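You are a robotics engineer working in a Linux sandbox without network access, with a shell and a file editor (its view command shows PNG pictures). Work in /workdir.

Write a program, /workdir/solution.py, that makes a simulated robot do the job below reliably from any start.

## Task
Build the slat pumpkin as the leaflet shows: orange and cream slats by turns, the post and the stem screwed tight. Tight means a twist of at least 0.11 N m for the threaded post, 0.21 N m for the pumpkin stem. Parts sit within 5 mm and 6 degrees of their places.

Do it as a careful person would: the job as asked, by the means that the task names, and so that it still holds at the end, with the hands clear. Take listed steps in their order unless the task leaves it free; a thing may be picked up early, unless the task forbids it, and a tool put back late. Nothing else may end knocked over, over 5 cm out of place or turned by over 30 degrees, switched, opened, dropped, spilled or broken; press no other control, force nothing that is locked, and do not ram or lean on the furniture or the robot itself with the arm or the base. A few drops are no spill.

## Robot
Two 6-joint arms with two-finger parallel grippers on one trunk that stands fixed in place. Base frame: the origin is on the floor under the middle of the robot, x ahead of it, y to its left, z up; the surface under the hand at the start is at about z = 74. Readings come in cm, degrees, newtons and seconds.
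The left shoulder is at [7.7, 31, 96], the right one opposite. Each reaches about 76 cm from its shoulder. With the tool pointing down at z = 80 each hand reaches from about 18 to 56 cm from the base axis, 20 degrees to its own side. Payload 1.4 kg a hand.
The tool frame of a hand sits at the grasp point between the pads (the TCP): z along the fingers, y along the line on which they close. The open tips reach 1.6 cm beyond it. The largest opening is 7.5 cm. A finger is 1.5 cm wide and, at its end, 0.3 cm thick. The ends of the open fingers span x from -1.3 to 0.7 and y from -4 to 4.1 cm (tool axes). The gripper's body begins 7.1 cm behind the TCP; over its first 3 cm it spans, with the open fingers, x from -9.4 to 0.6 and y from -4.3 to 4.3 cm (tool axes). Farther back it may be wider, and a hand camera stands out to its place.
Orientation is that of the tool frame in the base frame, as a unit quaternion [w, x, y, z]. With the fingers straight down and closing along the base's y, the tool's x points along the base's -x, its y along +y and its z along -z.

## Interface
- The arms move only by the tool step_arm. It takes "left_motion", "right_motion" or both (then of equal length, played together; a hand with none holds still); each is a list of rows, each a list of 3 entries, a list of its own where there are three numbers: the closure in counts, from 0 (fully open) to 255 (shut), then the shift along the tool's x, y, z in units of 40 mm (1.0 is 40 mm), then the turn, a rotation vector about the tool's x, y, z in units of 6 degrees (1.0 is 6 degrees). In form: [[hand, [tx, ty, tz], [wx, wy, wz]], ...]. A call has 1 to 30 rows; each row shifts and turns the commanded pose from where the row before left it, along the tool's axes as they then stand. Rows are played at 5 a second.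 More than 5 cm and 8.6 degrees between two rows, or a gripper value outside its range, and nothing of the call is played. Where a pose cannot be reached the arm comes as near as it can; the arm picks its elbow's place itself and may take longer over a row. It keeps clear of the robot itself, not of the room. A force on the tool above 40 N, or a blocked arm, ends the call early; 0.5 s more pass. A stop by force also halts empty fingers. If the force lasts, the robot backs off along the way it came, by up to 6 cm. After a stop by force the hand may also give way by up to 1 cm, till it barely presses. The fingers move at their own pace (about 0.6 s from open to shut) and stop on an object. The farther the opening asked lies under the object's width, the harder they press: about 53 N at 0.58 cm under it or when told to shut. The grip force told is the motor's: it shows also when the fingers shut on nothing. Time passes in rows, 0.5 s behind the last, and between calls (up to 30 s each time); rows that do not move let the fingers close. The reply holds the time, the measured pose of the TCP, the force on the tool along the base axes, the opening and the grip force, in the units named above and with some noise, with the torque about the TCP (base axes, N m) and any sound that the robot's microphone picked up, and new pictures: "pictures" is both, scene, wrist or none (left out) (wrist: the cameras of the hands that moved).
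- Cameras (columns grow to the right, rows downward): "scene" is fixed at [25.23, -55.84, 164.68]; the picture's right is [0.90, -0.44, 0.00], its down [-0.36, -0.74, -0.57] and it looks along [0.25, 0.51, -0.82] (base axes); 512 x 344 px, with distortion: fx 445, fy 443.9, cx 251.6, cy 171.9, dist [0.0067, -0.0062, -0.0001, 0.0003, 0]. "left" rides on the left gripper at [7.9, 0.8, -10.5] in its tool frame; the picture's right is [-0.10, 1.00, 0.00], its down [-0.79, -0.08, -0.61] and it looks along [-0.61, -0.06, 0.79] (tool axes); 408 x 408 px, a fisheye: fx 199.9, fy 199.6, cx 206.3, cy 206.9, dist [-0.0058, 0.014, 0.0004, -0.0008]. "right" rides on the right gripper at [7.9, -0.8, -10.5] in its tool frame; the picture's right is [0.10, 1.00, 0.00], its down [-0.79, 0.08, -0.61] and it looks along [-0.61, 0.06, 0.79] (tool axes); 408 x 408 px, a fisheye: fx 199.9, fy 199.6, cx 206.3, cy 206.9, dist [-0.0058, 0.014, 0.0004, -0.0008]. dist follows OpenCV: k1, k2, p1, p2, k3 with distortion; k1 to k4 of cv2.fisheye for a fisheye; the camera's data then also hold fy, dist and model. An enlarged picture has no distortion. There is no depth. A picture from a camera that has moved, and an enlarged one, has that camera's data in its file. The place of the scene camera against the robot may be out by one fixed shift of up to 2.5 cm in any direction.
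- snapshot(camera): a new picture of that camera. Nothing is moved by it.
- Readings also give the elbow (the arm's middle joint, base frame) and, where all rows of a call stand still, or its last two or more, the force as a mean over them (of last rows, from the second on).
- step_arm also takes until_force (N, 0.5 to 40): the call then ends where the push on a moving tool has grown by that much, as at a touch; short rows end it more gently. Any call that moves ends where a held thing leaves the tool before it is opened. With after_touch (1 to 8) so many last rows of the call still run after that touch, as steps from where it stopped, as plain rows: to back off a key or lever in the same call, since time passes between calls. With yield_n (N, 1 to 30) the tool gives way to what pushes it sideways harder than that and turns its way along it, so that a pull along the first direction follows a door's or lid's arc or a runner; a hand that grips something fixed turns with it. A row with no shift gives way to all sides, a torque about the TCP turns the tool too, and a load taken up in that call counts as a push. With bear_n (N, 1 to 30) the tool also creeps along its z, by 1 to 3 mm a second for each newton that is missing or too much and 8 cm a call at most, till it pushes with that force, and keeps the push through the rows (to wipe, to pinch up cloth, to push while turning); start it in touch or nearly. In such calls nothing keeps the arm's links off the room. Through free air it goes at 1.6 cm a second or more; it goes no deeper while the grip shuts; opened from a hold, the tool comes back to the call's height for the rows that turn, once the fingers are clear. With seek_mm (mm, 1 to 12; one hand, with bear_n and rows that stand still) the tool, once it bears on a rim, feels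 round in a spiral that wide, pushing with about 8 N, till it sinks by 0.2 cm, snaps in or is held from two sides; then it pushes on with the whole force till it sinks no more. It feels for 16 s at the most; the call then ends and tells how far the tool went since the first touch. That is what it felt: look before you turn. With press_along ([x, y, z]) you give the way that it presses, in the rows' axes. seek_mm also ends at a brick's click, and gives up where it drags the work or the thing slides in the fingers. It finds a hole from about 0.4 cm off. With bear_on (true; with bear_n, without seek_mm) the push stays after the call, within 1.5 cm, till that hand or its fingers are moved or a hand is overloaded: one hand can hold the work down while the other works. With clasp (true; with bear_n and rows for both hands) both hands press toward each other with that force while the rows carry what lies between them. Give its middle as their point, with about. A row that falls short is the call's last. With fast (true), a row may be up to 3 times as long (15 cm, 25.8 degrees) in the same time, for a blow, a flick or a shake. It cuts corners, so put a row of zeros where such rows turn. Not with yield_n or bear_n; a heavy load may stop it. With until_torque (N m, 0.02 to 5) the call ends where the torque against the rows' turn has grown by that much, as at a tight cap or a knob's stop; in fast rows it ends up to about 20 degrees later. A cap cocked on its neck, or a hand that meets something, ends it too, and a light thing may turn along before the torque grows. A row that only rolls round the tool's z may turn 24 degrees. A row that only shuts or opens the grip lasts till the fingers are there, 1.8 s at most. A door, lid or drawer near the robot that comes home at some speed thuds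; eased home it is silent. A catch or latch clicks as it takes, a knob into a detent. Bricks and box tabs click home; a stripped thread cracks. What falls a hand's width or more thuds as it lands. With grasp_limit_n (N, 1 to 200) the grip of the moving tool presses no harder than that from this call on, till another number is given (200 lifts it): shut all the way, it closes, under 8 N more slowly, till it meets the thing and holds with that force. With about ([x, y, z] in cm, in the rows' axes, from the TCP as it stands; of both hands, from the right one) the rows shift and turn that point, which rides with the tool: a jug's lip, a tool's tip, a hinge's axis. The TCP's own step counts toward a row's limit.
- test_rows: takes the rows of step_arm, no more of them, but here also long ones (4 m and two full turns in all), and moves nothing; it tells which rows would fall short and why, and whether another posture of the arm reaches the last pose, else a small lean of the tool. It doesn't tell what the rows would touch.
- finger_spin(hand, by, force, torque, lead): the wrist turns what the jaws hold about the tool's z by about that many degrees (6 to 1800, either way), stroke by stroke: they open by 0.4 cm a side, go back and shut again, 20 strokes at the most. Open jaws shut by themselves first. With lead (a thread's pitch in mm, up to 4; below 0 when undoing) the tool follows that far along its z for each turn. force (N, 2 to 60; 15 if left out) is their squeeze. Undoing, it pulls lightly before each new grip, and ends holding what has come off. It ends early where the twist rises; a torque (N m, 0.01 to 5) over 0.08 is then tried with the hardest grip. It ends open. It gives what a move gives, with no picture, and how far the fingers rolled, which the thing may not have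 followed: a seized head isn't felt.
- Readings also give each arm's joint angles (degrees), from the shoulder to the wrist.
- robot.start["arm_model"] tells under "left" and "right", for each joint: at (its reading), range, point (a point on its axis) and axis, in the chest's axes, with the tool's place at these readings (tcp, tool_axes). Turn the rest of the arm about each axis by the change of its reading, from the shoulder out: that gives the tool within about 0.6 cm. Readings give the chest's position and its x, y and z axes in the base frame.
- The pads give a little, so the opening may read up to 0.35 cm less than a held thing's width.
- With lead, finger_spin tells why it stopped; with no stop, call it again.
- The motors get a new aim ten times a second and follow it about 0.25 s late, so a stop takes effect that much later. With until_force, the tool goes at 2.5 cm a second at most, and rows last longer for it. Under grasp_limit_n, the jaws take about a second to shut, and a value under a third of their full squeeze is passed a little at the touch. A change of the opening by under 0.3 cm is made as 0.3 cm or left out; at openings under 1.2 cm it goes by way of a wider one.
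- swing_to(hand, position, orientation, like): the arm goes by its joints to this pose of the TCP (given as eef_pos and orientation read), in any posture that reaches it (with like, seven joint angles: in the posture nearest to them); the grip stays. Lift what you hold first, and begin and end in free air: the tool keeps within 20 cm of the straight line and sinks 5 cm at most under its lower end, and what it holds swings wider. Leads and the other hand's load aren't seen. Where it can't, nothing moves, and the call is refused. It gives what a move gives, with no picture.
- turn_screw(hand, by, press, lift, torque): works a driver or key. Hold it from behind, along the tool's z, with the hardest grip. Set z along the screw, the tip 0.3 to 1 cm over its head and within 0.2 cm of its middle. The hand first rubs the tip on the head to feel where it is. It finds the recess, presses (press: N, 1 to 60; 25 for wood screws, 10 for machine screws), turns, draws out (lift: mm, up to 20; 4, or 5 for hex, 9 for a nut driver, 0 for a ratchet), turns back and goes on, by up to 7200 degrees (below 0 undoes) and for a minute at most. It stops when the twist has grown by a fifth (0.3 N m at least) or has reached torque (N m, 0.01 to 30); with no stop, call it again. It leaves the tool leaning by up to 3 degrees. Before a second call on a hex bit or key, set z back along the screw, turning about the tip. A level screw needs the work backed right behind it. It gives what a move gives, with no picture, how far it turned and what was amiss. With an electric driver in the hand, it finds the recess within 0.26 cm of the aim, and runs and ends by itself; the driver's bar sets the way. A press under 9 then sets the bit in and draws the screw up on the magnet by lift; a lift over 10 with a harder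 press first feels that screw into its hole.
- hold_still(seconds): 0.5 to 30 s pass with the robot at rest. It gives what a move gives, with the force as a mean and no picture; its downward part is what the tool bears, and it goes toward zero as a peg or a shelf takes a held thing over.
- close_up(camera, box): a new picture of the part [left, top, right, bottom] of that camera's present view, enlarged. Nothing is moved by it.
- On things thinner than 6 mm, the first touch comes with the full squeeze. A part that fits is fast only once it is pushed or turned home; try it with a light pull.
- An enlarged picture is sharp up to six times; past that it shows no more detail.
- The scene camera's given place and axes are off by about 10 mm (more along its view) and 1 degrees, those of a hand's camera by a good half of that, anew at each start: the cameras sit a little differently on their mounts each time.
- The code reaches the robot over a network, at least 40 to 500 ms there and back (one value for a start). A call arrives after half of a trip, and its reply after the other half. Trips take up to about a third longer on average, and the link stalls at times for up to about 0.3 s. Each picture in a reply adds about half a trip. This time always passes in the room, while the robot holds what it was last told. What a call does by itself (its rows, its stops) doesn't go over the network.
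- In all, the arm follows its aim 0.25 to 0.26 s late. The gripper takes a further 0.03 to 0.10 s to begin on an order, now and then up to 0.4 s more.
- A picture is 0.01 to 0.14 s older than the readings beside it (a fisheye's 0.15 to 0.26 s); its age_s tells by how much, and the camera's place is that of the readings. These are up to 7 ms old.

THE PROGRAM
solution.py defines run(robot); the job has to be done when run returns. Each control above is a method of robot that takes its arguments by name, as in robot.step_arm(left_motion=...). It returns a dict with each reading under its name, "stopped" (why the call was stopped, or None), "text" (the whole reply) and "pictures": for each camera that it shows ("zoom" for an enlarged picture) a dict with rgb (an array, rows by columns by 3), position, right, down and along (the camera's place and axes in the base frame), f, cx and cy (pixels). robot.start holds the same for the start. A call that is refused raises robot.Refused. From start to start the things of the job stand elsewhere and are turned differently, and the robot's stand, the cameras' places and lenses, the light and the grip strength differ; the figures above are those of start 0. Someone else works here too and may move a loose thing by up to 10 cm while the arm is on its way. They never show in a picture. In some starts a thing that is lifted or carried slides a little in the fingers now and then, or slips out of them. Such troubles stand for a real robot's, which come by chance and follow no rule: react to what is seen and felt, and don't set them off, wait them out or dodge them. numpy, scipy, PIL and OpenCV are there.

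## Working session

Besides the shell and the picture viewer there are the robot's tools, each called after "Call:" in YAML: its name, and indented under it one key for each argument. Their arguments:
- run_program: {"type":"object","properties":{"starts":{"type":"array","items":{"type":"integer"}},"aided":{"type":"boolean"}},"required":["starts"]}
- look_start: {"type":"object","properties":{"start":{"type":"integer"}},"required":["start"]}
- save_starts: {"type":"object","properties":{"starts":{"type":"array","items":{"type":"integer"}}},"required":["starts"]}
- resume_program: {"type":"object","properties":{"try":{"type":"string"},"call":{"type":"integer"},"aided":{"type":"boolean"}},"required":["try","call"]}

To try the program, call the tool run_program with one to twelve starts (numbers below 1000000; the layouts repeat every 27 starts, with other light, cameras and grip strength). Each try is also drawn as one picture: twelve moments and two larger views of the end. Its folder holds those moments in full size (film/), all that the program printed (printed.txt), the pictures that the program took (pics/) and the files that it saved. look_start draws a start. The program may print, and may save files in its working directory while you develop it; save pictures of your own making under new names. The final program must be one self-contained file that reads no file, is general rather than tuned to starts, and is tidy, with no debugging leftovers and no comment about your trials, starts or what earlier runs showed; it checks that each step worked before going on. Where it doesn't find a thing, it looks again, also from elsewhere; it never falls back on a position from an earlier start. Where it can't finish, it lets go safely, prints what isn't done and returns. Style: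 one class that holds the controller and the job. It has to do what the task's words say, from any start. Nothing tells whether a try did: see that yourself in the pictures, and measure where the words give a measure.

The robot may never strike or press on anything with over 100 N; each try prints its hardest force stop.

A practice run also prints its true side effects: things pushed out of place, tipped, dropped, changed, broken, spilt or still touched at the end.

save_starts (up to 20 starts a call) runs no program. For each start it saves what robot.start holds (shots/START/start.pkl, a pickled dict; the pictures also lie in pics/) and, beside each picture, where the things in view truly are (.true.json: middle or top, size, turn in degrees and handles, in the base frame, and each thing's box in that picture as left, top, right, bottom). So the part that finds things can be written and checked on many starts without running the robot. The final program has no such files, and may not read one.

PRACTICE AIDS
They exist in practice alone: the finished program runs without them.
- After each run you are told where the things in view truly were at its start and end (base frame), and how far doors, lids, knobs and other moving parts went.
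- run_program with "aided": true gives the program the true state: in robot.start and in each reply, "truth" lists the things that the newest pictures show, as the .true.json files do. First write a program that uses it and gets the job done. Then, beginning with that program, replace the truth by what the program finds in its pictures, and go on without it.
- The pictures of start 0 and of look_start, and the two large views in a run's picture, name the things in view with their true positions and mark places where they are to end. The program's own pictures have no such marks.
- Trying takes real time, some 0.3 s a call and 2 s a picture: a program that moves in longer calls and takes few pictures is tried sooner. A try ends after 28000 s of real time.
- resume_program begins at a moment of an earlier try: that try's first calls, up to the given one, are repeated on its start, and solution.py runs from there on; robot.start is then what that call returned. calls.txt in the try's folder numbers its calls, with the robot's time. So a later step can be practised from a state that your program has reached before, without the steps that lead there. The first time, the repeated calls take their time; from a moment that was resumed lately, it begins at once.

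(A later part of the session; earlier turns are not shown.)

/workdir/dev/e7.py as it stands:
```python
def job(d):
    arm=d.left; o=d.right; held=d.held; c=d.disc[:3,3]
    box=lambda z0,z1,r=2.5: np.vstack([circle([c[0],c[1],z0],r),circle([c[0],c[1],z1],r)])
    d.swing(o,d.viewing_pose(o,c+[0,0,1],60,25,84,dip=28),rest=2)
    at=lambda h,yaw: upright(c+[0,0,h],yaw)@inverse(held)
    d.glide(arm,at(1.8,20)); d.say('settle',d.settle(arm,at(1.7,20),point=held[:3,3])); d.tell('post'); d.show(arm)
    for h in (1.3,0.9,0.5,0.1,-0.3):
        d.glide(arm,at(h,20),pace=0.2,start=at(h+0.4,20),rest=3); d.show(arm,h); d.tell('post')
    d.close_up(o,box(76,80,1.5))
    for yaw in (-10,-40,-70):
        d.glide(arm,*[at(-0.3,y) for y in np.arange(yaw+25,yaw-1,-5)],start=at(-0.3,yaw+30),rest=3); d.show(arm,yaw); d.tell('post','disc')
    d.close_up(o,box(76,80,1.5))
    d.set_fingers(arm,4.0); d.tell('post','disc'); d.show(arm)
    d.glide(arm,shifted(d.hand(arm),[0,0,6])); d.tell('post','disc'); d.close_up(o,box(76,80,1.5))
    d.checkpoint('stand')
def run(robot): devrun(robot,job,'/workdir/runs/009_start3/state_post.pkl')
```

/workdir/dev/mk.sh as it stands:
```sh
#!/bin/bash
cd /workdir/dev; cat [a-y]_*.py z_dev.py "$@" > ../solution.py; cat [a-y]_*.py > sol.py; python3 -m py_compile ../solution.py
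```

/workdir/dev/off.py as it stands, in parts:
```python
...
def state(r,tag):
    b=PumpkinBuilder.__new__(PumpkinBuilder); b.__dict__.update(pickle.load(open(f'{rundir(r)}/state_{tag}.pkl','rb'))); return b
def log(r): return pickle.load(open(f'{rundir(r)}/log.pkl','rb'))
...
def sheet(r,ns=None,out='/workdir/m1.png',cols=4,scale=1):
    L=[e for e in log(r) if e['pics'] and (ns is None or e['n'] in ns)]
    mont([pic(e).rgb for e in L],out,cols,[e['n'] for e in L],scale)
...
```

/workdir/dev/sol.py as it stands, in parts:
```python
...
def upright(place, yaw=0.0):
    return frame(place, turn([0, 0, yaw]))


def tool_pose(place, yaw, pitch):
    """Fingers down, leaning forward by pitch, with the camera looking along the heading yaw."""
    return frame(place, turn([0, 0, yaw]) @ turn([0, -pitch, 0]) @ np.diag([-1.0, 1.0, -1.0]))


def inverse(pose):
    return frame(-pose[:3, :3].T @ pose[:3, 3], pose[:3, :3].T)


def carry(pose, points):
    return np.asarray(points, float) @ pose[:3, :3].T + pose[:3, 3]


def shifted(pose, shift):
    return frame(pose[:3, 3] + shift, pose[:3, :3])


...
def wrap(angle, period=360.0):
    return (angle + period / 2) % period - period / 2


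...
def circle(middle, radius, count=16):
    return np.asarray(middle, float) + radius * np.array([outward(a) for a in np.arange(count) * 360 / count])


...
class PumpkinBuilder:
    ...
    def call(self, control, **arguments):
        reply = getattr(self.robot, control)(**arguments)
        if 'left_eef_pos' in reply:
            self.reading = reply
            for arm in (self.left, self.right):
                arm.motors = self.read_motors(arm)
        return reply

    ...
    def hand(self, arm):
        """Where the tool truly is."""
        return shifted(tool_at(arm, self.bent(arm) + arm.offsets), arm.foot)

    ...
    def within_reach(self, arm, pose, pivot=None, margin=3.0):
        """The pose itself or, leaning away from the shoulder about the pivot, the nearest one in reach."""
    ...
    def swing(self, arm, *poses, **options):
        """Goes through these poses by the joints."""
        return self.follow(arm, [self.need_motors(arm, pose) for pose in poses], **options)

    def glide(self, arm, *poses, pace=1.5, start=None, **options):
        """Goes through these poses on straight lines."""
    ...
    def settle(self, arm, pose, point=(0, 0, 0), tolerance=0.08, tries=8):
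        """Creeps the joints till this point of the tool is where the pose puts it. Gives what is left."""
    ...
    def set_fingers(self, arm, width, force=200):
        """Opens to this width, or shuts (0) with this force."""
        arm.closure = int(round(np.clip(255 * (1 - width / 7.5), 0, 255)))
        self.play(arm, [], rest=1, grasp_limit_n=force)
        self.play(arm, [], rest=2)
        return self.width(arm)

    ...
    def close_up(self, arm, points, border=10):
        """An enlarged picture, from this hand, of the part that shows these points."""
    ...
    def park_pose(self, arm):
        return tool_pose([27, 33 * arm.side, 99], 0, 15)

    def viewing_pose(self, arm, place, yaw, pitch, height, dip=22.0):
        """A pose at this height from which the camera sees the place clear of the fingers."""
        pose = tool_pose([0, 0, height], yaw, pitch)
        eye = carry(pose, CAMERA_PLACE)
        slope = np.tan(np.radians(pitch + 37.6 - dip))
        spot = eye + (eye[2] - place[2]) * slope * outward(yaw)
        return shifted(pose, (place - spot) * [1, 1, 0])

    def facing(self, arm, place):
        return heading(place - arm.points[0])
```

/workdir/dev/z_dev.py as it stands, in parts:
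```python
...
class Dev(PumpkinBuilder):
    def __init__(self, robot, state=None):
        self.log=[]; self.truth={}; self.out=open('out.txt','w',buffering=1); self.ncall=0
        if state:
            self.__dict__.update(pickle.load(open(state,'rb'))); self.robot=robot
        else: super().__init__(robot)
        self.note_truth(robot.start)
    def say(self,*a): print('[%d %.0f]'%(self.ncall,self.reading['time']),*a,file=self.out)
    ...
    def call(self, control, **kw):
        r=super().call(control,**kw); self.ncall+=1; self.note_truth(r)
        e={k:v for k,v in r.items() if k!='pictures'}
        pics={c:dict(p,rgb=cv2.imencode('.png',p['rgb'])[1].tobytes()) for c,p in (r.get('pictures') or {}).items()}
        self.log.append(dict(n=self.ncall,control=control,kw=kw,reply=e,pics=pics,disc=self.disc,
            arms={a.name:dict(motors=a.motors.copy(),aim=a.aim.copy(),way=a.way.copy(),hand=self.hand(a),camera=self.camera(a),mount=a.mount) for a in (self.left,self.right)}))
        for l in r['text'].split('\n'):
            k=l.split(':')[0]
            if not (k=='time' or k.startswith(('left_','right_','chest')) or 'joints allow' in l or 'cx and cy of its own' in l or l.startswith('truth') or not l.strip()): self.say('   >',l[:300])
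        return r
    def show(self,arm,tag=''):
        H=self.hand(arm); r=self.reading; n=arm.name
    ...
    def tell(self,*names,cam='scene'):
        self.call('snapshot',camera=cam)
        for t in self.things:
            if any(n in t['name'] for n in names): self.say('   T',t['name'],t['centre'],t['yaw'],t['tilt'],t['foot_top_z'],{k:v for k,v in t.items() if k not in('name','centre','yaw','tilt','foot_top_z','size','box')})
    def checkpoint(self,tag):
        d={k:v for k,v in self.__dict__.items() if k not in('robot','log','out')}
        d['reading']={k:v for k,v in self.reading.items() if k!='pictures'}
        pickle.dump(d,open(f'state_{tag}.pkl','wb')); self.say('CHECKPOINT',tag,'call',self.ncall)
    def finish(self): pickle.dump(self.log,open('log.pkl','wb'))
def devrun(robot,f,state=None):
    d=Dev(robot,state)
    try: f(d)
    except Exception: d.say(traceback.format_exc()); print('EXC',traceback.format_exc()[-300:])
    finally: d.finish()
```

```bash
cd /workdir/dev; grep -v 'taken\|True' ../runs/010_start3/out.txt | cut -c1-200; python3 -c "
from off import *
L=[e for e in log('010') if e['pics'] and e['control']=='close_up']
sheet('010',[e['n'] for e in L],cols=4)"
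```

```text
[111 189]    > right hand out of reach, approached as far as the arm can: row 1 (row 1: the arm would meet the other arm; short by 2.5 cm and 6.0 degrees)
[112 191]    > left hand out of reach, approached as far as the arm can: row 4 (row 4: the arm would meet the other arm; short by 0.2 cm and 5.0 degrees)
[113 192]    > left hand out of reach, approached as far as the arm can: row 1 (row 1: the arm would meet the other arm; short by 1.3 cm and 3.0 degrees)
[113 192] settle 3.9790512550519312
[114 192]    T threaded post [32.8, 0.2, 86.1] -102.0 1 [78.5, 93.8] {}
[114 192]  left p [32.65  0.3  91.14] q-aim [0. 0. 0. 0. 0. 0.] F [-1.5, 4.6, -2.1] M [-0.17, -0.07, -0.03] w 1.77 56.9
[115 193]    > left hand out of reach, approached as far as the arm can: row 1 (row 1: the arm would meet the other arm; short by 0.4 cm and 6.0 degrees)
[115 193] 1.3 left p [32.65  0.29 91.16] q-aim [0. 0. 0. 0. 0. 0.] F [-1.4, 4.0, -1.9] M [-0.11, -0.06, -0.03] w 1.77 56.7
[116 193]    T threaded post [32.8, 0.2, 86.1] -102.0 1 [78.5, 93.8] {}
[117 195]    > left hand out of reach, approached as far as the arm can: row 1 (row 1: the arm would meet the other arm; short by 0.5 cm and 6.0 degrees)
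[117 195] 0.9 left p [32.65  0.29 91.17] q-aim [0. 0. 0. 0. 0. 0.] F [-2.5, 3.6, -1.9] M [-0.15, -0.01, -0.01] w 1.77 56.8
[118 195]    T threaded post [32.8, 0.2, 86.1] -102.0 1 [78.5, 93.8] {}
[119 196]    > left hand out of reach, approached as far as the arm can: row 1 (row 1: the arm would meet the other arm; short by 0.6 cm and 5.0 degrees)
[119 196] 0.5 left p [32.65  0.28 91.17] q-aim [0. 0. 0. 0. 0. 0.] F [-2.2, 3.9, -1.6] M [-0.14, -0.04, -0.02] w 1.77 57.3
[120 196]    T threaded post [32.8, 0.1, 86.1] -102.0 1 [78.5, 93.8] {}
[121 198]    > left hand out of reach, approached as far as the arm can: row 1 (row 1: the arm would meet the other arm; short by 0.5 cm and 4.0 degrees)
[121 198] 0.1 left p [32.64  0.28 91.18] q-aim [0. 0. 0. 0. 0. 0.] F [-2.4, 3.2, -0.7] M [-0.11, -0.07, -0.01] w 1.77 56.6
[122 198]    T threaded post [32.8, 0.1, 86.2] -102.0 1 [78.5, 93.8] {}
[123 200]    > left hand out of reach, approached as far as the arm can: row 1 (row 1: the arm would meet the other arm; short by 0.5 cm and 4.0 degrees)
[123 200] -0.3 left p [32.63  0.26 91.19] q-aim [0. 0. 0. 0. 0. 0.] F [-2.0, 3.6, -1.1] M [-0.11, -0.09, -0.06] w 1.77 57.1
[124 200]    T threaded post [32.8, 0.1, 86.2] -102.0 1 [78.5, 93.8] {}
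[126 202]    > left hand out of reach, approached as far as the arm can: row 1 (row 1: the arm would meet the other arm; short by 0.8 cm and 6.0 degrees)
[126 202] -10 left p [32.47  0.13 91.1 ] q-aim [0. 0. 0. 0. 0. 0.] F [-2.0, 3.0, -1.4] M [-0.13, -0.05, 0.0] w 1.77 56.9
[127 202]    T slotted disc [32.8, -0.2, 75.8] -17.0 0 [74.0, 77.6] {}
[127 202]    T threaded post [32.8, 0.1, 86.2] -102.0 1 [78.5, 93.8] {}
[128 204]    > left hand out of reach, approached as far as the arm can: row 1 (row 1: the arm would meet the other arm; short by 2.0 cm and 2.0 degrees)
[128 204] -40 left p [32.5   0.12 91.18] q-aim [0. 0. 0. 0. 0. 0.] F [-1.6, 2.4, -1.1] M [-0.18, -0.03, -0.07] w 1.77 56.4
[129 204]    T slotted disc [32.8, -0.2, 75.8] -17.0 0 [74.0, 77.6] {}
[129 204]    T threaded post [32.8, 0.1, 86.2] -102.0 1 [78.5, 93.8] {}
[130 205]    > left hand out of reach, approached as far as the arm can: row 1 (row 1: the arm would meet the other arm; short by 1.3 cm and 6.0 degrees)
[130 205] -70 left p [32.5   0.11 91.18] q-aim [0. 0. 0. 0. 0. 0.] F [-1.0, 3.2, -0.8] M [-0.16, -0.01, -0.1] w 1.77 57.1
[131 205]    T slotted disc [32.8, -0.2, 75.8] -17.0 0 [74.0, 77.6] {}
[131 205]    T threaded post [32.8, 0.1, 86.2] -102.0 1 [78.5, 93.8] {}
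[135 209]    T slotted disc [32.8, -0.1, 75.8] -17.0 0 [74.0, 77.6] {}
[135 209]    T threaded post [30.6, 7.9, 77.0] 178.0 111 [73.1, 81.0] {}
[135 209]  left p [32.53  0.33 91.18] q-aim [ 0.05 -0.01 -0.05  0.43  0.7   0.03] F [-0.5, 2.3, -1.2] M [-0.02, -0.04, -0.02] w 3.97 0.0
[136 210]    > left hand out of reach, approached as far as the arm can: row 1 (row 1: the arm would meet the other arm; short by 2.3 cm and 1.0 degrees)
[137 210]    T slotted disc [32.8, -0.1, 75.8] -17.0 0 [74.0, 77.6] {}
[137 210]    T threaded post [30.6, 7.9, 77.0] 178.0 111 [73.1, 81.0] {}
[138 210] CHECKPOINT stand call 138
```

View /workdir/m1.png

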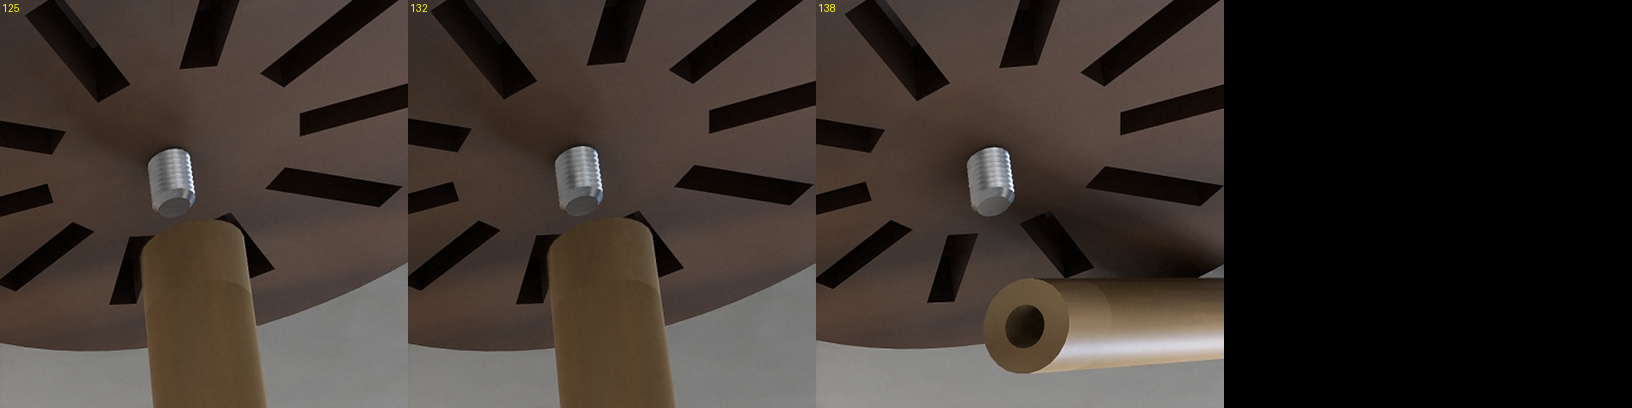

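```bash
cd /workdir/dev; python3 - <<'E'
s=open('z_dev.py').read()
s=s.replace("""            self.__dict__.update(pickle.load(open(state,'rb'))); self.robot=robot
        else: super().__init__(robot)
""","""            if isinstance(state,tuple): self.__dict__.update(pickle.loads(pickle.load(open(f'/workdir/runs/{state[0]}/states.pkl','rb'))[state[1]]))
            else: self.__dict__.update(pickle.load(open(state,'rb')))
            self.robot=robot
            if 'left_eef_pos' in robot.start: self.reading=robot.start
        else: super().__init__(robot)
        for a in (self.left,self.right): a.lens.rgb=np.zeros((408,408,0))
        self.states={}
""")
s=s.replace("""        return r
    def show""","""        if control!='step_arm': self.keep()
        return r
    def play(self,*a,**k):
        r=super().play(*a,**k); self.keep(); return r
    def light(self):
        d={k:v for k,v in self.__dict__.items() if k not in('robot','log','out','states')}
        d['reading']={k:v for k,v in self.reading.items() if k!='pictures'}
        return pickle.dumps(d)
    def keep(self): self.states[self.ncall]=self.light()
    def show""")
a=s.index("        d={k:v for k,v in self.__dict__.items() if k not in('robot','log','out')}\n"); b=s.index("def devrun")
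s=s[:a]+"""        self.keep(); open(f'state_{tag}.pkl','wb').write(self.light()); self.say('CHECKPOINT',tag,'call',self.ncall)
    def finish(self): pickle.dump(self.log,open('log.pkl','wb')); pickle.dump(self.states,open('states.pkl','wb'))
"""+s[b:]
open('z_dev.py','w').write(s)
s=open('e7.py').read()
s=s.replace("    d.swing(o,d.viewing_pose(o,c+[0,0,1],60,25,84,dip=28),rest=2)\n","""    d.glide(o,shifted(d.hand(o),[0,-12,0])); d.swing(o,d.viewing_pose(o,c+[0,0,1],95,45,88,dip=18),rest=2); d.show(o)\n""")
open('e7.py','w').write(s)
E
./mk.sh e7.py
```

```text
(no output)
```

Call:
resume_program:
  try: "009_start3"
  call: 110
  aided: true

```text
start 3: the program ran to its end; ended at 238 s after 35 calls; force stops 0; side effects: none; picture: runs/011_start3/film.png
truly, at the start (base frame, cm): slotted disc middle [49.1, -3.8, 75.8], turned -23.0 degrees; orange pumpkin slat middle [50.5, 28.7, 81.7], turned 0.0 degrees; cream pumpkin slat middle [50.5, 24.6, 81.7], turned 0.0 degrees; orange pumpkin slat middle [50.5, -26.4, 81.7], turned 0.0 degrees; cream pumpkin slat middle [50.5, 16.4, 81.7], turned 0.0 degrees; orange pumpkin slat middle [50.5, 20.5, 81.7], turned 0.0 degrees; cream pumpkin slat middle [50.5, -22.3, 81.7], turned 0.0 degrees; orange pumpkin slat middle [50.5, 12.3, 81.7], turned 0.0 degrees; cream pumpkin slat middle [50.5, -38.7, 81.7], turned 0.0 degrees; orange pumpkin slat middle [50.5, -34.6, 81.7], turned 0.0 degrees; cream pumpkin slat middle [50.5, -30.5, 81.7], turned 0.0 degrees; leaf cap middle [63.0, -24.6, 75.1], turned -63.0 degrees; threaded post middle [62.5, 15.0, 82.2], turned -90.0 degrees; pumpkin stem middle [65.1, -13.3, 76.4], turned -94.0 degrees; bow tie joiner middle [45.5, 41.9, 75.6], turned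 -90.0 degrees; bow tie joiner middle [45.5, 48.3, 75.6], turned -90.0 degrees
truly, at the end (base frame, cm): slotted disc middle [33.2, -0.8, 75.8], turned -25.0 degrees; orange pumpkin slat middle [50.5, 28.7, 81.7], turned 0.0 degrees; cream pumpkin slat middle [50.5, 24.6, 81.7], turned 0.0 degrees; orange pumpkin slat middle [50.5, -26.4, 81.7], turned 0.0 degrees; cream pumpkin slat middle [50.5, 16.4, 81.7], turned 0.0 degrees; orange pumpkin slat middle [50.5, 20.5, 81.7], turned 0.0 degrees; cream pumpkin slat middle [50.5, -22.3, 81.7], turned 0.0 degrees; orange pumpkin slat middle [50.5, 12.3, 81.7], turned 0.0 degrees; cream pumpkin slat middle [50.5, -38.7, 81.7], turned 0.0 degrees; orange pumpkin slat middle [50.5, -34.6, 81.7], turned 0.0 degrees; cream pumpkin slat middle [50.5, -30.5, 81.7], turned 0.0 degrees; leaf cap middle [63.0, -24.6, 75.1], turned -63.0 degrees; threaded post middle [33.2, -0.8, 84.5], turned -160.0 degrees; pumpkin stem middle [65.1, -13.3, 76.4], turned -94.0 degrees
```

```bash
cd /workdir/dev; grep -v 'taken\|True' ../runs/011_start3/out.txt | cut -c1-200; python3 -c "
from off import *
L=[e for e in log('011') if e['pics'] and e['control']=='close_up']
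sheet('011',[e['n'] for e in L],cols=4)"
```

```text
[112 194]  right p [ 34.53 -13.34  87.37] q-aim [-0.26 -0.31  1.66 -1.71  0.78  0.88] F [-3.6, -0.2, -0.9] M [-0.08, -0.03, 0.0] w 7.47 0.1
[120 206] settle 0.07148614587261781
[121 206]    T threaded post [32.8, 0.0, 85.7] -70.0 0 [78.0, 93.3] {}
[121 206]  left p [32.6   0.04 90.7 ] q-aim [ 0.37  0.89 -0.26  0.71  0.39 -0.29] F [1.5, -3.6, -1.5] M [0.08, 0.03, 0.01] w 1.77 57.2
[122 208] 1.3 left p [32.44  0.1  90.27] q-aim [-0.1  -0.95 -0.48  0.97  0.35 -0.14] F [-0.7, 0.3, 4.5] M [0.13, 0.1, -0.03] w 1.77 56.9
[123 208]    T threaded post [32.6, 0.1, 85.3] -70.0 0 [77.6, 92.9] {}
[124 211] 0.9 left p [32.42  0.07 90.23] q-aim [ 0.18 -1.16 -1.03  1.65 -0.88  0.25] F [-0.8, -1.4, 6.4] M [0.12, 0.29, 0.02] w 1.77 57.2
[125 211]    T threaded post [32.7, 0.1, 85.2] -71.0 0 [77.6, 92.9] {}
[126 214] 0.5 left p [32.46  0.09 90.21] q-aim [-0.06 -1.46 -1.5   2.31 -0.78 -0.54] F [0.0, -2.9, 9.0] M [0.21, 0.35, -0.05] w 1.77 56.8
[127 214]    T threaded post [32.7, 0.1, 85.2] -71.0 0 [77.6, 92.9] {}
[128 217] 0.1 left p [32.39  0.07 90.18] q-aim [ 0.3  -2.01 -1.58  2.65 -0.7  -0.51] F [-0.9, -2.1, 9.9] M [0.24, 0.36, -0.04] w 1.77 57.3
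[129 217]    T threaded post [32.7, 0.1, 85.2] -71.0 0 [77.6, 92.9] {}
[130 221] -0.3 left p [32.44  0.05 90.15] q-aim [ 0.27 -2.3  -2.03  3.23 -0.68 -0.63] F [0.0, -2.7, 13.7] M [0.26, 0.44, -0.03] w 1.77 57.1
[131 221]    T threaded post [32.7, 0.0, 85.2] -71.0 0 [77.6, 92.9] {}
[133 224] -10 left p [32.61  0.06 89.46] q-aim [ 0.37 -0.6  -0.67  1.12  0.69  0.05] F [-0.7, -2.0, 4.1] M [0.26, 0.19, 0.06] w 1.77 56.9
[134 224]    T slotted disc [32.9, -0.1, 75.8] -17.0 0 [74.0, 77.6] {}
[134 224]    T threaded post [32.9, -0.1, 84.6] -101.0 0 [76.9, 92.2] {}
[135 228] -40 left p [33.01 -0.1  89.48] q-aim [ 0.23 -1.43 -0.28  0.13  0.69  0.67] F [-2.4, 1.3, 3.2] M [-0.06, -0.03, 0.07] w 1.77 56.7
[136 228]    T slotted disc [33.1, -0.3, 75.8] -20.0 0 [74.0, 77.7] {}
[136 228]    T threaded post [33.2, -0.4, 84.6] -131.0 0 [76.9, 92.2] {}
[137 231] -70 left p [33.19 -0.38 89.46] q-aim [ 0.18 -1.69  0.47 -1.46  0.14  1.43] F [-2.5, 1.0, 1.7] M [0.06, 0.21, 0.07] w 1.77 57.0
[138 231]    T slotted disc [33.2, -0.8, 75.8] -25.0 0 [74.0, 77.6] {}
[138 231]    T threaded post [33.2, -0.8, 84.6] -160.0 0 [76.9, 92.2] {}
[142 234]    T slotted disc [33.2, -0.8, 75.8] -25.0 0 [74.0, 77.6] {}
[142 234]    T threaded post [33.2, -0.8, 84.5] -160.0 0 [76.9, 92.2] {}
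[142 234]  left p [33.24 -0.37 89.4 ] q-aim [ 0.17 -1.6   0.46 -1.45  0.16  0.8 ] F [-2.1, 2.3, 1.2] M [-0.07, -0.01, 0.05] w 3.97 0.0
[144 237]    T slotted disc [33.2, -0.8, 75.8] -25.0 0 [74.0, 77.6] {}
[144 237]    T threaded post [33.2, -0.8, 84.5] -160.0 0 [76.9, 92.2] {}
[145 237] CHECKPOINT stand call 145
```

View /workdir/m1.png

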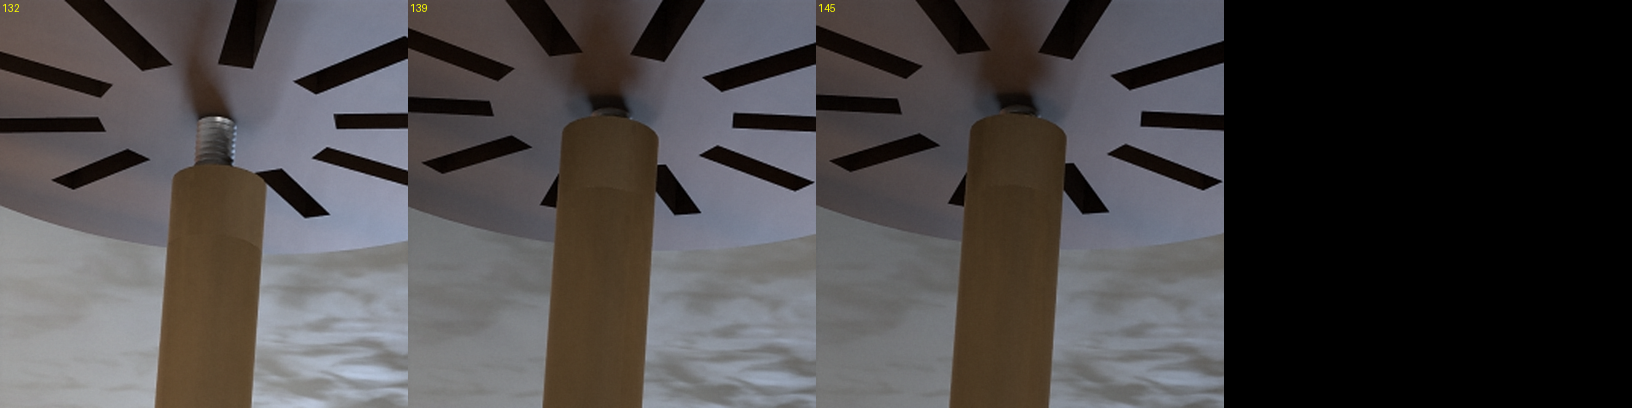

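```bash
cd /workdir/dev; cat > e8.py <<'E'
def job(d):
    arm=d.left; o=d.right; c=np.array([33.2,-0.8,76.4])
    box=lambda z0,z1,r=2.5: np.vstack([circle([c[0],c[1],z0],r),circle([c[0],c[1],z1],r)])
    f=d.facing(arm,c); g=tool_pose([c[0],c[1],89.0],f,0)
    d.glide(arm,d.within_reach(arm,shifted(g,[0,0,6]))); d.glide(arm,shifted(g,[0,0,1]),g,pace=0.7); d.say('settle',d.settle(arm,g)); d.close_up(arm,box(76,92,2))
    for k in range(5):
        r=d.call('finger_spin',hand='left',by=360,force=25,torque=0.16,lead=1.25); arm.aim=arm.motors.copy(); d.show(arm); d.tell('post','disc'); d.close_up(o,box(76,79,1.5))
    d.checkpoint('spun')
def run(robot): devrun(robot,job,('011_start3',145))
E
./mk.sh e8.py; cat > sh.sh <<'E'
#!/bin/bash
cd /workdir/dev; grep -v 'taken\|True' ../runs/$1*/out.txt | cut -c1-${2:-260}; python3 -c "
from off import *
L=[e for e in log('$1') if e['pics'] and e['control']=='close_up']
if L: sheet('$1',[e['n'] for e in L][-${3:-8}:],cols=4)"
E
chmod +x sh.sh
```

```text
(no output)
```

Call:
resume_program:
  try: "011_start3"
  call: 145
  aided: true

```text
start 3: the program ran to its end; ended at 305 s after 21 calls; force stops 0; side effects: pk post is still touched; picture: runs/012_start3/film.png
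truly, at the start (base frame, cm): slotted disc middle [49.1, -3.8, 75.8], turned -23.0 degrees; orange pumpkin slat middle [50.5, 28.7, 81.7], turned 0.0 degrees; cream pumpkin slat middle [50.5, 24.6, 81.7], turned 0.0 degrees; orange pumpkin slat middle [50.5, -26.4, 81.7], turned 0.0 degrees; cream pumpkin slat middle [50.5, 16.4, 81.7], turned 0.0 degrees; orange pumpkin slat middle [50.5, 20.5, 81.7], turned 0.0 degrees; cream pumpkin slat middle [50.5, -22.3, 81.7], turned 0.0 degrees; orange pumpkin slat middle [50.5, 12.3, 81.7], turned 0.0 degrees; cream pumpkin slat middle [50.5, -38.7, 81.7], turned 0.0 degrees; orange pumpkin slat middle [50.5, -34.6, 81.7], turned 0.0 degrees; cream pumpkin slat middle [50.5, -30.5, 81.7], turned 0.0 degrees; leaf cap middle [63.0, -24.6, 75.1], turned -63.0 degrees; threaded post middle [62.5, 15.0, 82.2], turned -90.0 degrees; pumpkin stem middle [65.1, -13.3, 76.4], turned -94.0 degrees; bow tie joiner middle [45.5, 41.9, 75.6], turned -90.0 degrees; bow tie joiner middle [45.5, 48.3, 75.6], turned -90.0 degrees
truly, at the end (base frame, cm): slotted disc middle [33.7, 0.0, 75.9], turned -30.0 degrees; orange pumpkin slat middle [50.5, 28.7, 81.7], turned 0.0 degrees; cream pumpkin slat middle [50.5, 24.6, 81.7], turned 0.0 degrees; orange pumpkin slat middle [50.5, -26.4, 81.7], turned 0.0 degrees; cream pumpkin slat middle [50.5, 16.4, 81.7], turned 0.0 degrees; orange pumpkin slat middle [50.5, 20.5, 81.7], turned 0.0 degrees; cream pumpkin slat middle [50.5, -22.3, 81.7], turned 0.0 degrees; orange pumpkin slat middle [50.5, 12.3, 81.7], turned 0.0 degrees; cream pumpkin slat middle [50.5, -38.7, 81.7], turned 0.0 degrees; orange pumpkin slat middle [50.5, -34.6, 81.7], turned 0.0 degrees; cream pumpkin slat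 middle [50.5, -30.5, 81.7], turned 0.0 degrees; leaf cap middle [63.0, -24.6, 75.1], turned -63.0 degrees; threaded post middle [33.7, 0.0, 84.6], turned 100.0 degrees; pumpkin stem middle [65.1, -13.3, 76.4], turned -94.0 degrees
```

```bash
cd /workdir/dev; ./sh.sh 012; tail -3 ../runs/011_start3/calls.txt | cut -c1-200
```

```text
[150 248] settle 0.0635169723682745
[152 290]    > fingers rolled: 103.0
[152 290]    > strokes: 5
[152 290]    > stopped: the arm has no room for the strokes
[152 290]  left p [33.26 -0.27 85.87] q-aim [0. 0. 0. 0. 0. 0.] F [1.1, -0.6, 0.3] M [-0.15, 0.01, 0.06] w 1.83 21.4
[153 290]    T slotted disc [33.8, 0.1, 75.8] -31.0 0 [74.0, 77.6] {}
[153 290]    T threaded post [33.8, 0.0, 84.5] 100.0 0 [76.9, 92.2] {}
[155 294]    > fingers rolled: 0.0
[155 294]    > strokes: 0
[155 294]    > stopped: the wrist has no room to roll
[155 294]  left p [33.25 -0.3  85.9 ] q-aim [0. 0. 0. 0. 0. 0.] F [0.4, -1.6, 0.7] M [-0.18, -0.05, 0.11] w 1.8 24.2
[156 294]    T slotted disc [33.8, 0.1, 75.8] -31.0 0 [74.0, 77.7] {}
[156 294]    T threaded post [33.8, 0.0, 84.5] 100.0 0 [76.9, 92.2] {}
[158 297]    > fingers rolled: 0.0
[158 297]    > strokes: 0
[158 297]    > stopped: the wrist has no room to roll
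[158 297]  left p [33.23 -0.35 85.93] q-aim [0. 0. 0. 0. 0. 0.] F [1.8, -0.9, 0.9] M [-0.21, 0.0, 0.04] w 1.8 24.7
[159 297]    T slotted disc [33.8, 0.1, 75.8] -31.0 0 [74.0, 77.7] {}
[159 297]    T threaded post [33.8, 0.0, 84.6] 100.0 0 [76.9, 92.2] {}
[161 300]    > fingers rolled: 0.0
[161 300]    > strokes: 0
[161 300]    > stopped: the wrist has no room to roll
[161 300]  left p [33.23 -0.37 85.93] q-aim [0. 0. 0. 0. 0. 0.] F [2.1, -1.0, 0.1] M [-0.19, 0.01, 0.11] w 1.8 24.8
[162 300]    T slotted disc [33.7, 0.0, 75.9] -30.0 0 [74.0, 77.7] {}
[162 300]    T threaded post [33.7, 0.0, 84.6] 100.0 0 [76.9, 92.2] {}
[164 304]    > fingers rolled: 0.0
[164 304]    > strokes: 0
[164 304]    > stopped: the wrist has no room to roll
[164 304]  left p [33.21 -0.39 85.94] q-aim [0. 0. 0. 0. 0. 0.] F [1.8, -1.6, 0.2] M [-0.16, 0.02, 0.11] w 1.8 25.1
[165 304]    T slotted disc [33.7, 0.0, 75.9] -30.0 0 [74.0, 77.7] {}
[165 304]    T threaded post [33.7, 0.0, 84.6] 100.0 1 [76.9, 92.2] {}
[166 304] CHECKPOINT spun call 166
143 236.8 s step_arm
144 237.3 s snapshot
145 237.8 s close_up
```

```bash
cd /workdir/dev; cat > e8.py <<'E'
def rel(d):
    d.call('snapshot',camera='scene'); p,q=d.truth['threaded post'],d.truth['slotted disc']
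    return 'post',p['centre'],p['tilt'],'disc',q['centre'],q['yaw'],'rel',wrap(p['yaw']-q['yaw'])
def job(d):
    arm=d.left; o=d.right; c=np.array([33.2,-0.8,76.4]); d.swing(o,d.park_pose(o))
    f=d.facing(arm,c); at=lambda z,yaw: tool_pose([c[0],c[1],z],f+yaw,0)
    d.glide(arm,d.within_reach(arm,at(95,0))); d.glide(arm,at(90,0),at(89,0),pace=0.7); d.set_fingers(arm,3.6)
    for k in range(7):
        d.glide(arm,*[at(89,y) for y in (0,50,100)]); d.say('settle',d.settle(arm,at(89,100),tolerance=0.15,tries=3)); d.set_fingers(arm,0,40); z=d.hand(arm)[2,3]-(0.6 if k<5 else 1.2)
        d.glide(arm,at(z,100))
        for y in (100,50,0,-50):
            d.glide(arm,at(z,y-50),start=at(z,y)); r=d.reading; d.say(k,y-50,d.hand(arm)[:3,3],(arm.motors-arm.aim)[5].round(2),r['left_force'],r['left_moment'],*(rel(d) if y in (50,-50) else ''))
        d.glide(arm,shifted(d.hand(arm),[0,0,0.1])); d.set_fingers(arm,3.6); d.say(*rel(d)); c[:2]=d.truth['threaded post']['centre'][:2]
        d.checkpoint('spun')
def run(robot): devrun(robot,job,('011_start3',145))
E
./mk.sh e8.py
```

```text
(no output)
```

Call:
resume_program:
  try: "011_start3"
  call: 145
  aided: true

```text
start 3: the program ran to its end; ended at 486 s after 122 calls; force stops 0; side effects: none; picture: runs/013_start3/film.png
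truly, at the start (base frame, cm): slotted disc middle [49.1, -3.8, 75.8], turned -23.0 degrees; orange pumpkin slat middle [50.5, 28.7, 81.7], turned 0.0 degrees; cream pumpkin slat middle [50.5, 24.6, 81.7], turned 0.0 degrees; orange pumpkin slat middle [50.5, -26.4, 81.7], turned 0.0 degrees; cream pumpkin slat middle [50.5, 16.4, 81.7], turned 0.0 degrees; orange pumpkin slat middle [50.5, 20.5, 81.7], turned 0.0 degrees; cream pumpkin slat middle [50.5, -22.3, 81.7], turned 0.0 degrees; orange pumpkin slat middle [50.5, 12.3, 81.7], turned 0.0 degrees; cream pumpkin slat middle [50.5, -38.7, 81.7], turned 0.0 degrees; orange pumpkin slat middle [50.5, -34.6, 81.7], turned 0.0 degrees; cream pumpkin slat middle [50.5, -30.5, 81.7], turned 0.0 degrees; leaf cap middle [63.0, -24.6, 75.1], turned -63.0 degrees; threaded post middle [62.5, 15.0, 82.2], turned -90.0 degrees; pumpkin stem middle [65.1, -13.3, 76.4], turned -94.0 degrees; bow tie joiner middle [45.5, 41.9, 75.6], turned -90.0 degrees; bow tie joiner middle [45.5, 48.3, 75.6], turned -90.0 degrees
truly, at the end (base frame, cm): slotted disc middle [32.6, -1.0, 75.8], turned -52.0 degrees; orange pumpkin slat middle [50.5, 28.7, 81.7], turned 0.0 degrees; cream pumpkin slat middle [50.5, 24.6, 81.7], turned 0.0 degrees; orange pumpkin slat middle [50.5, -26.4, 81.7], turned 0.0 degrees; cream pumpkin slat middle [50.5, 16.4, 81.7], turned 0.0 degrees; orange pumpkin slat middle [50.5, 20.5, 81.7], turned 0.0 degrees; cream pumpkin slat middle [50.5, -22.3, 81.7], turned 0.0 degrees; orange pumpkin slat middle [50.5, 12.3, 81.7], turned 0.0 degrees; cream pumpkin slat middle [50.5, -38.7, 81.7], turned 0.0 degrees; orange pumpkin slat middle [50.5, -34.6, 81.7], turned 0.0 degrees; cream pumpkin slat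 middle [50.5, -30.5, 81.7], turned 0.0 degrees; leaf cap middle [63.0, -24.6, 75.1], turned -63.0 degrees; threaded post middle [32.6, -1.0, 84.1], turned -118.0 degrees; pumpkin stem middle [65.1, -13.3, 76.4], turned -94.0 degrees; cone pick middle [22.5, -71.5, 78.1], turned -90.0 degrees; rose pick middle [30.8, -71.4, 77.0], turned -90.0 degrees
```

```bash
cd /workdir/dev; ./sh.sh 013
```

```text
[153 259] settle 0.12387202292635463
[157 266] 0 50 [33.27 -0.79 89.11] 0.6 [-3.8, 3.8, 1.0] [-0.02, -0.01, 0.05]
[159 269] 0 0 [33.33 -0.79 89.16] 0.58 [-0.1, 1.3, 3.3] [0.0, 0.19, 0.02] post [33.3, -0.8, 84.5] 0 disc [33.3, -0.8, 75.8] -25.0 rel 125.0
[160 273] 0 -50 [33.33 -0.82 89.11] 0.63 [2.6, -2.0, 2.3] [0.08, 0.31, 0.05]
[162 276] 0 -100 [33.38 -0.85 89.11] 0.37 [0.6, -0.2, 1.4] [0.08, 0.21, 0.06] post [33.2, -0.8, 84.5] 0 disc [33.3, -0.9, 75.8] -25.0 rel 25.0
[166 280] post [33.2, -0.9, 84.5] 0 disc [33.2, -0.9, 75.8] -26.0 rel 26.0
[166 280] CHECKPOINT spun call 166
[170 293] settle 0.05313225200197558
[174 300] 1 50 [33.18 -0.81 89.07] 0.55 [-3.4, 4.4, 1.9] [-0.12, -0.06, 0.07]
[176 303] 1 0 [33.25 -0.79 89.12] 0.49 [0.5, -0.9, 3.6] [0.03, 0.03, 0.06] post [33.2, -0.8, 84.4] 0 disc [33.2, -0.8, 75.8] -25.0 rel -75.0
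[177 307] 1 -50 [33.31 -0.81 89.11] 0.38 [5.1, -6.7, 4.7] [0.02, 0.19, 0.08]
[179 310] 1 -100 [33.37 -0.79 89.09] 0.69 [2.1, -2.3, 2.1] [-0.06, 0.15, 0.08] post [33.2, -0.8, 84.4] 0 disc [33.2, -0.8, 75.8] -25.0 rel -175.0
[183 314] post [33.2, -0.8, 84.4] 0 disc [33.2, -0.8, 75.8] -25.0 rel -175.0
[183 314] CHECKPOINT spun call 183
[187 327] settle 0.10212254856923372
[191 334] 2 50 [33.17 -0.8  89.14] 0.82 [-2.4, 3.8, 2.7] [-0.04, 0.06, 0.09]
[193 337] 2 0 [33.22 -0.79 89.16] 0.66 [-0.9, 0.9, 3.0] [0.0, 0.04, 0.08] post [33.2, -0.8, 84.4] 0 disc [33.2, -0.8, 75.8] -25.0 rel 86.0
[194 341] 2 -50 [33.31 -0.82 89.14] 0.75 [2.5, -3.7, 5.1] [-0.14, 0.17, 0.04]
[196 344] 2 -100 [33.34 -0.86 89.13] 0.57 [2.1, -3.1, 3.5] [0.07, 0.22, 0.04] post [33.2, -0.8, 84.3] 0 disc [33.2, -0.8, 75.8] -26.0 rel -13.0
[200 348] post [33.2, -0.8, 84.3] 0 disc [33.2, -0.8, 75.8] -25.0 rel -14.0
[200 348] CHECKPOINT spun call 200
[203 360] settle 0.14049455451797696
[207 368] 3 50 [33.2  -0.77 88.89] 0.71 [-4.1, 4.6, 1.1] [-0.15, -0.13, 0.06]
[209 371] 3 0 [33.23 -0.7  88.91] 0.45 [-2.4, 4.3, 1.4] [-0.05, 0.03, 0.04] post [33.2, -0.7, 84.3] 0 disc [33.2, -0.7, 75.8] -26.0 rel -113.0
[210 374] 3 -50 [33.3  -0.81 88.93] 0.42 [5.4, -6.2, 4.0] [0.16, 0.27, 0.06]
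[212 378] 3 -100 [33.34 -0.9  88.88] 0.36 [2.5, -3.0, 4.0] [-0.03, 0.25, 0.06] post [33.2, -0.8, 84.3] 0 disc [33.2, -0.8, 75.8] -27.0 rel 148.0
[216 382] post [33.2, -0.8, 84.3] 0 disc [33.2, -0.8, 75.8] -27.0 rel 148.0
[216 382] CHECKPOINT spun call 216
[220 395] settle 0.04503933382947258
[224 402] 4 50 [33.14 -0.86 89.08] 1.03 [-2.4, 2.8, 2.3] [0.33, 0.0, 0.08]
[226 406] 4 0 [33.16 -0.85 89.1 ] 0.86 [-3.4, 4.4, 0.9] [-0.02, 0.11, 0.07] post [33.1, -0.9, 84.2] 0 disc [33.1, -0.9, 75.8] -28.0 rel 49.0
[227 409] 4 -50 [33.21 -0.93 89.1 ] 0.44 [4.0, -5.5, 5.0] [0.27, 0.28, 0.09]
[229 412] 4 -100 [33.24 -0.99 89.06] 0.66 [3.5, -3.8, 5.5] [0.02, 0.28, 0.06] post [33.1, -0.9, 84.2] 0 disc [33.1, -0.9, 75.8] -29.0 rel -50.0
[233 416] post [33.0, -0.9, 84.2] 0 disc [33.0, -0.9, 75.8] -29.0 rel -50.0
[233 416] CHECKPOINT spun call 233
[237 429] settle 0.133115109066602
[241 437] 5 50 [33.08 -0.97 89.05] 0.73 [-3.8, 4.7, 3.3] [0.06, -0.01, 0.05]
[243 440] 5 0 [33.14 -1.01 89.08] 0.46 [-0.8, 2.0, 4.9] [-0.14, 0.09, 0.05] post [33.0, -1.0, 84.2] 0 disc [33.0, -1.0, 75.8] -29.0 rel -151.0
[244 443] 5 -50 [33.12 -1.04 89.05] 0.45 [3.8, -2.8, 6.2] [0.07, 0.19, 0.05]
[246 446] 5 -100 [33.14 -0.97 89.04] 0.56 [4.4, -7.4, 4.9] [0.29, 0.43, 0.04] post [33.1, -0.9, 84.1] 0 disc [33.1, -0.9, 75.8] -29.0 rel 107.0
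[250 451] post [33.1, -0.9, 84.1] 0 disc [33.1, -0.9, 75.8] -29.0 rel 107.0
[250 451] CHECKPOINT spun call 250
[254 464] settle 0.14467864956137771
[258 471] 6 50 [33.01 -1.03 89.09] 0.93 [-1.4, 2.5, 3.5] [0.38, 0.16, 0.04]
[260 474] 6 0 [33.05 -1.05 89.1 ] 0.67 [-1.7, 1.0, 4.4] [0.04, 0.19, 0.03] post [32.9, -1.0, 84.1] 0 disc [32.9, -1.0, 75.8] -30.0 rel 8.0
[261 478] 6 -50 [33.   -1.11 89.05] 0.74 [1.6, -2.7, 5.7] [0.05, 0.29, 0.09]
[263 481] 6 -100 [32.79 -1.03 89.04] 1.86 [2.0, -3.6, 5.7] [0.22, 0.28, 0.24] post [32.6, -1.0, 84.1] 0 disc [32.6, -1.0, 75.8] -52.0 rel -66.0
[267 485] post [32.6, -1.0, 84.1] 0 disc [32.6, -1.0, 75.8] -52.0 rel -66.0
[267 485] CHECKPOINT spun call 267
```

```bash
cd /workdir/dev; cat > e9.py <<'E'
def rel(d):
    d.call('snapshot',camera='scene'); p,q=d.truth['threaded post'],d.truth['slotted disc']
    return 'post',p['centre'],p['tilt'],'disc',q['centre'],q['yaw'],'rel',wrap(p['yaw']-q['yaw'])
def job(d):
    arm=d.left; o=d.right; c=np.array([32.7,-1.0,76.4])
    f=d.facing(arm,c); at=lambda z,yaw: tool_pose([c[0],c[1],z],f+yaw,0)
    d.glide(arm,*[at(88.5,y) for y in (-50,0,50,80)]); d.settle(arm,at(88.5,80),tolerance=0.15,tries=3); d.set_fingers(arm,0); y=80
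    for dz in (0.6,1.5,2.5,3.5,4.5):
        z=88.5-dz; d.glide(arm,at(z,y),start=at(z+0.5,y))
        for k in range(3):
            d.glide(arm,at(z,y-10),start=at(z,y),rest=3); y-=10; r=d.reading; d.say(dz,y,d.hand(arm)[2,3].round(2),(arm.motors-arm.aim)[5].round(2),r['left_force'],r['left_moment'],*rel(d))
    d.set_fingers(arm,3.6); d.say(*rel(d))
def run(robot): devrun(robot,job,('013_start3',267))
E
./mk.sh e9.py
```

```text
(no output)
```

Call:
resume_program:
  try: "013_start3"
  call: 267
  aided: true

```text
start 3: the program ran to its end; ended at 551 s after 45 calls; force stops 0; side effects: none; picture: runs/014_start3/film.png
truly, at the start (base frame, cm): slotted disc middle [49.1, -3.8, 75.8], turned -23.0 degrees; orange pumpkin slat middle [50.5, 28.7, 81.7], turned 0.0 degrees; cream pumpkin slat middle [50.5, 24.6, 81.7], turned 0.0 degrees; orange pumpkin slat middle [50.5, -26.4, 81.7], turned 0.0 degrees; cream pumpkin slat middle [50.5, 16.4, 81.7], turned 0.0 degrees; orange pumpkin slat middle [50.5, 20.5, 81.7], turned 0.0 degrees; cream pumpkin slat middle [50.5, -22.3, 81.7], turned 0.0 degrees; orange pumpkin slat middle [50.5, 12.3, 81.7], turned 0.0 degrees; cream pumpkin slat middle [50.5, -38.7, 81.7], turned 0.0 degrees; orange pumpkin slat middle [50.5, -34.6, 81.7], turned 0.0 degrees; cream pumpkin slat middle [50.5, -30.5, 81.7], turned 0.0 degrees; leaf cap middle [63.0, -24.6, 75.1], turned -63.0 degrees; threaded post middle [62.5, 15.0, 82.2], turned -90.0 degrees; pumpkin stem middle [65.1, -13.3, 76.4], turned -94.0 degrees; bow tie joiner middle [45.5, 41.9, 75.6], turned -90.0 degrees; bow tie joiner middle [45.5, 48.3, 75.6], turned -90.0 degrees
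truly, at the end (base frame, cm): slotted disc middle [32.0, -0.3, 75.8], turned -133.0 degrees; orange pumpkin slat middle [50.5, 28.7, 81.7], turned 0.0 degrees; cream pumpkin slat middle [50.5, 24.6, 81.7], turned 0.0 degrees; orange pumpkin slat middle [50.5, -26.4, 81.7], turned 0.0 degrees; cream pumpkin slat middle [50.5, 16.4, 81.7], turned 0.0 degrees; orange pumpkin slat middle [50.5, 20.5, 81.7], turned 0.0 degrees; cream pumpkin slat middle [50.5, -22.3, 81.7], turned 0.0 degrees; orange pumpkin slat middle [50.5, 12.3, 81.7], turned 0.0 degrees; cream pumpkin slat middle [50.5, -38.7, 81.7], turned 0.0 degrees; orange pumpkin slat middle [50.5, -34.6, 81.7], turned 0.0 degrees; cream pumpkin slat middle [50.5, -30.5, 81.7], turned 0.0 degrees; leaf cap middle [63.0, -24.6, 75.1], turned -63.0 degrees; threaded post middle [32.0, -0.3, 84.1], turned 161.0 degrees; pumpkin stem middle [65.1, -13.3, 76.4], turned -94.0 degrees; cone pick middle [22.5, -71.5, 78.1], turned -90.0 degrees; rose pick middle [30.8, -71.4, 77.0], turned -90.0 degrees
```

```bash
cd /workdir/dev; ./sh.sh 014
```

```text
[277 504] 0.6 70 88.58 0.99 [-3.1, 4.9, 2.9] [-0.1, -0.06, 0.13] post [32.5, -0.9, 84.1] 0 disc [32.5, -0.9, 75.8] -61.0 rel -66.0
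[279 507] 0.6 60 88.6 1.57 [-4.4, 4.4, 2.0] [-0.05, 0.04, 0.16] post [32.3, -1.1, 84.1] 0 disc [32.3, -1.1, 75.8] -71.0 rel -66.0
[281 509] 0.6 50 88.61 1.22 [-2.7, 4.3, 2.1] [-0.1, -0.01, 0.12] post [32.3, -1.0, 84.1] 0 disc [32.3, -1.0, 75.8] -81.0 rel -66.0
[284 513] 1.5 40 88.53 1.84 [-3.4, 4.8, 6.0] [-0.07, -0.04, 0.18] post [32.3, -0.8, 84.1] 0 disc [32.3, -0.8, 75.8] -90.0 rel -66.0
[286 516] 1.5 30 88.55 1.71 [-3.9, 4.8, 5.5] [0.08, 0.04, 0.22] post [32.0, -0.6, 84.1] 0 disc [32.0, -0.6, 75.8] -100.0 rel -66.0
[288 518] 1.5 20 88.55 1.87 [-2.1, 3.2, 6.7] [0.04, 0.08, 0.24] post [32.3, -0.8, 84.1] 0 disc [32.3, -0.8, 75.8] -110.0 rel -66.0
[291 522] 2.5 10 88.51 2.51 [-1.6, 2.3, 9.7] [0.15, 0.11, 0.34] post [32.2, -0.6, 84.1] 0 disc [32.2, -0.6, 75.8] -119.0 rel -66.0
[293 525] 2.5 0 88.5 2.75 [-3.8, 4.2, 10.3] [0.0, 0.07, 0.36] post [32.1, -0.7, 84.1] 0 disc [32.1, -0.7, 75.8] -128.0 rel -66.0
[295 527] 2.5 -10 88.47 2.74 [0.9, -2.1, 10.4] [0.04, 0.17, 0.33] post [32.2, -0.6, 84.1] 0 disc [32.2, -0.6, 75.8] -131.0 rel -66.0
[298 532] 3.5 -20 88.37 3.46 [1.3, -2.6, 14.5] [0.12, 0.27, 0.41] post [32.2, -0.6, 84.1] 0 disc [32.2, -0.6, 75.8] -131.0 rel -66.0
[300 534] 3.5 -30 88.33 3.05 [-1.5, 0.4, 13.1] [-0.08, 0.26, 0.32] post [32.3, -0.6, 84.1] 0 disc [32.3, -0.6, 75.8] -133.0 rel -66.0
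[302 537] 3.5 -40 88.34 3.27 [1.2, -2.7, 14.3] [0.03, 0.53, 0.4] post [32.3, -0.6, 84.1] 0 disc [32.3, -0.6, 75.8] -133.0 rel -66.0
[305 541] 4.5 -50 88.19 2.82 [0.3, -1.8, 18.8] [0.18, 0.77, 0.3] post [32.3, -0.6, 84.1] 0 disc [32.4, -0.6, 75.8] -133.0 rel -66.0
[307 544] 4.5 -60 88.15 3.81 [-0.7, -2.2, 18.6] [0.13, 0.69, 0.46] post [32.4, -0.6, 84.1] 0 disc [32.4, -0.6, 75.8] -133.0 rel -66.0
[309 547] 4.5 -70 88.08 2.56 [-0.6, -1.6, 19.5] [0.29, 0.77, 0.33] post [32.4, -0.6, 84.1] 0 disc [32.4, -0.6, 75.8] -134.0 rel -66.0
[310 549]    > left hand out of reach, approached as far as the arm can: row 1 (row 1: the arm can't take that pose from this posture; short by 0.0 cm and 3.0 degrees)
[312 550] post [32.0, -0.3, 84.1] 0 disc [32.0, -0.3, 75.8] -133.0 rel -66.0
```

```bash
cd /workdir/dev; cat > e10.py <<'E'
def job(d):
    arm=d.left; o=d.right; y=12.3
    d.glide(arm,shifted(d.hand(arm),[0,0,7])); d.set_fingers(arm,2.4)
    d.swing(arm,d.within_reach(arm,tool_pose([36,10,96],0,12)))
    g=tool_pose([49.8,y,86.0],0,12)
    d.swing(arm,d.within_reach(arm,shifted(g,[-3,0,8])),rest=2); d.close_up(arm,[[46,y-3,76],[54,y+12,89],[46,y+12,76]])
    d.glide(arm,shifted(g,[0,0,5])); d.say('settle',d.settle(arm,shifted(g,[0,0,5]))); d.close_up(arm,[[46,y-3,76],[54,y+3,89],[46,y+3,76]])
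    d.swing(o,d.viewing_pose(o,np.array([50.5,y,81.7]),90,50,90,dip=15),rest=2); d.show(o); d.close_up(o,[[45,y,74],[56,y,90],[45,y,90],[56,y,74]],3)
    d.glide(arm,g,pace=1); d.say('settle',d.settle(arm,g)); d.set_fingers(arm,0); d.show(arm); d.held=inverse(d.hand(arm))@upright([50.5,y,74.7]); d.tell('orange')
    d.glide(arm,shifted(g,[0,0,3.5]),pace=0.6); d.show(arm); d.glide(arm,shifted(g,[-4,-3,5]),rest=2); d.tell('orange')
    S=d.hand(arm)@d.held; d.say('slat',S[:3,3])
    d.close_up(o,carry(S,[[-5,0,-1],[5,0,15],[-5,0,15],[5,0,-1]]),3); d.close_up(o,carry(S,[[-4,0,-1],[2,0,4],[-4,0,4],[2,0,-1]]),3); d.close_up(o,carry(S,[[-5,0,10],[2,0,15],[-5,0,15],[2,0,10]]),3)
    d.close_up(arm,carry(S,[[-5,0,-1],[-5,0,14],[0,0,-1]]),8); d.close_up(arm,carry(S,[[-4,0,-1],[-4,0,3],[0,0,-1]]),8)
    d.checkpoint('slat')
def run(robot): devrun(robot,job,('013_start3',267))
E
./mk.sh e10.py
```

```text
(no output)
```

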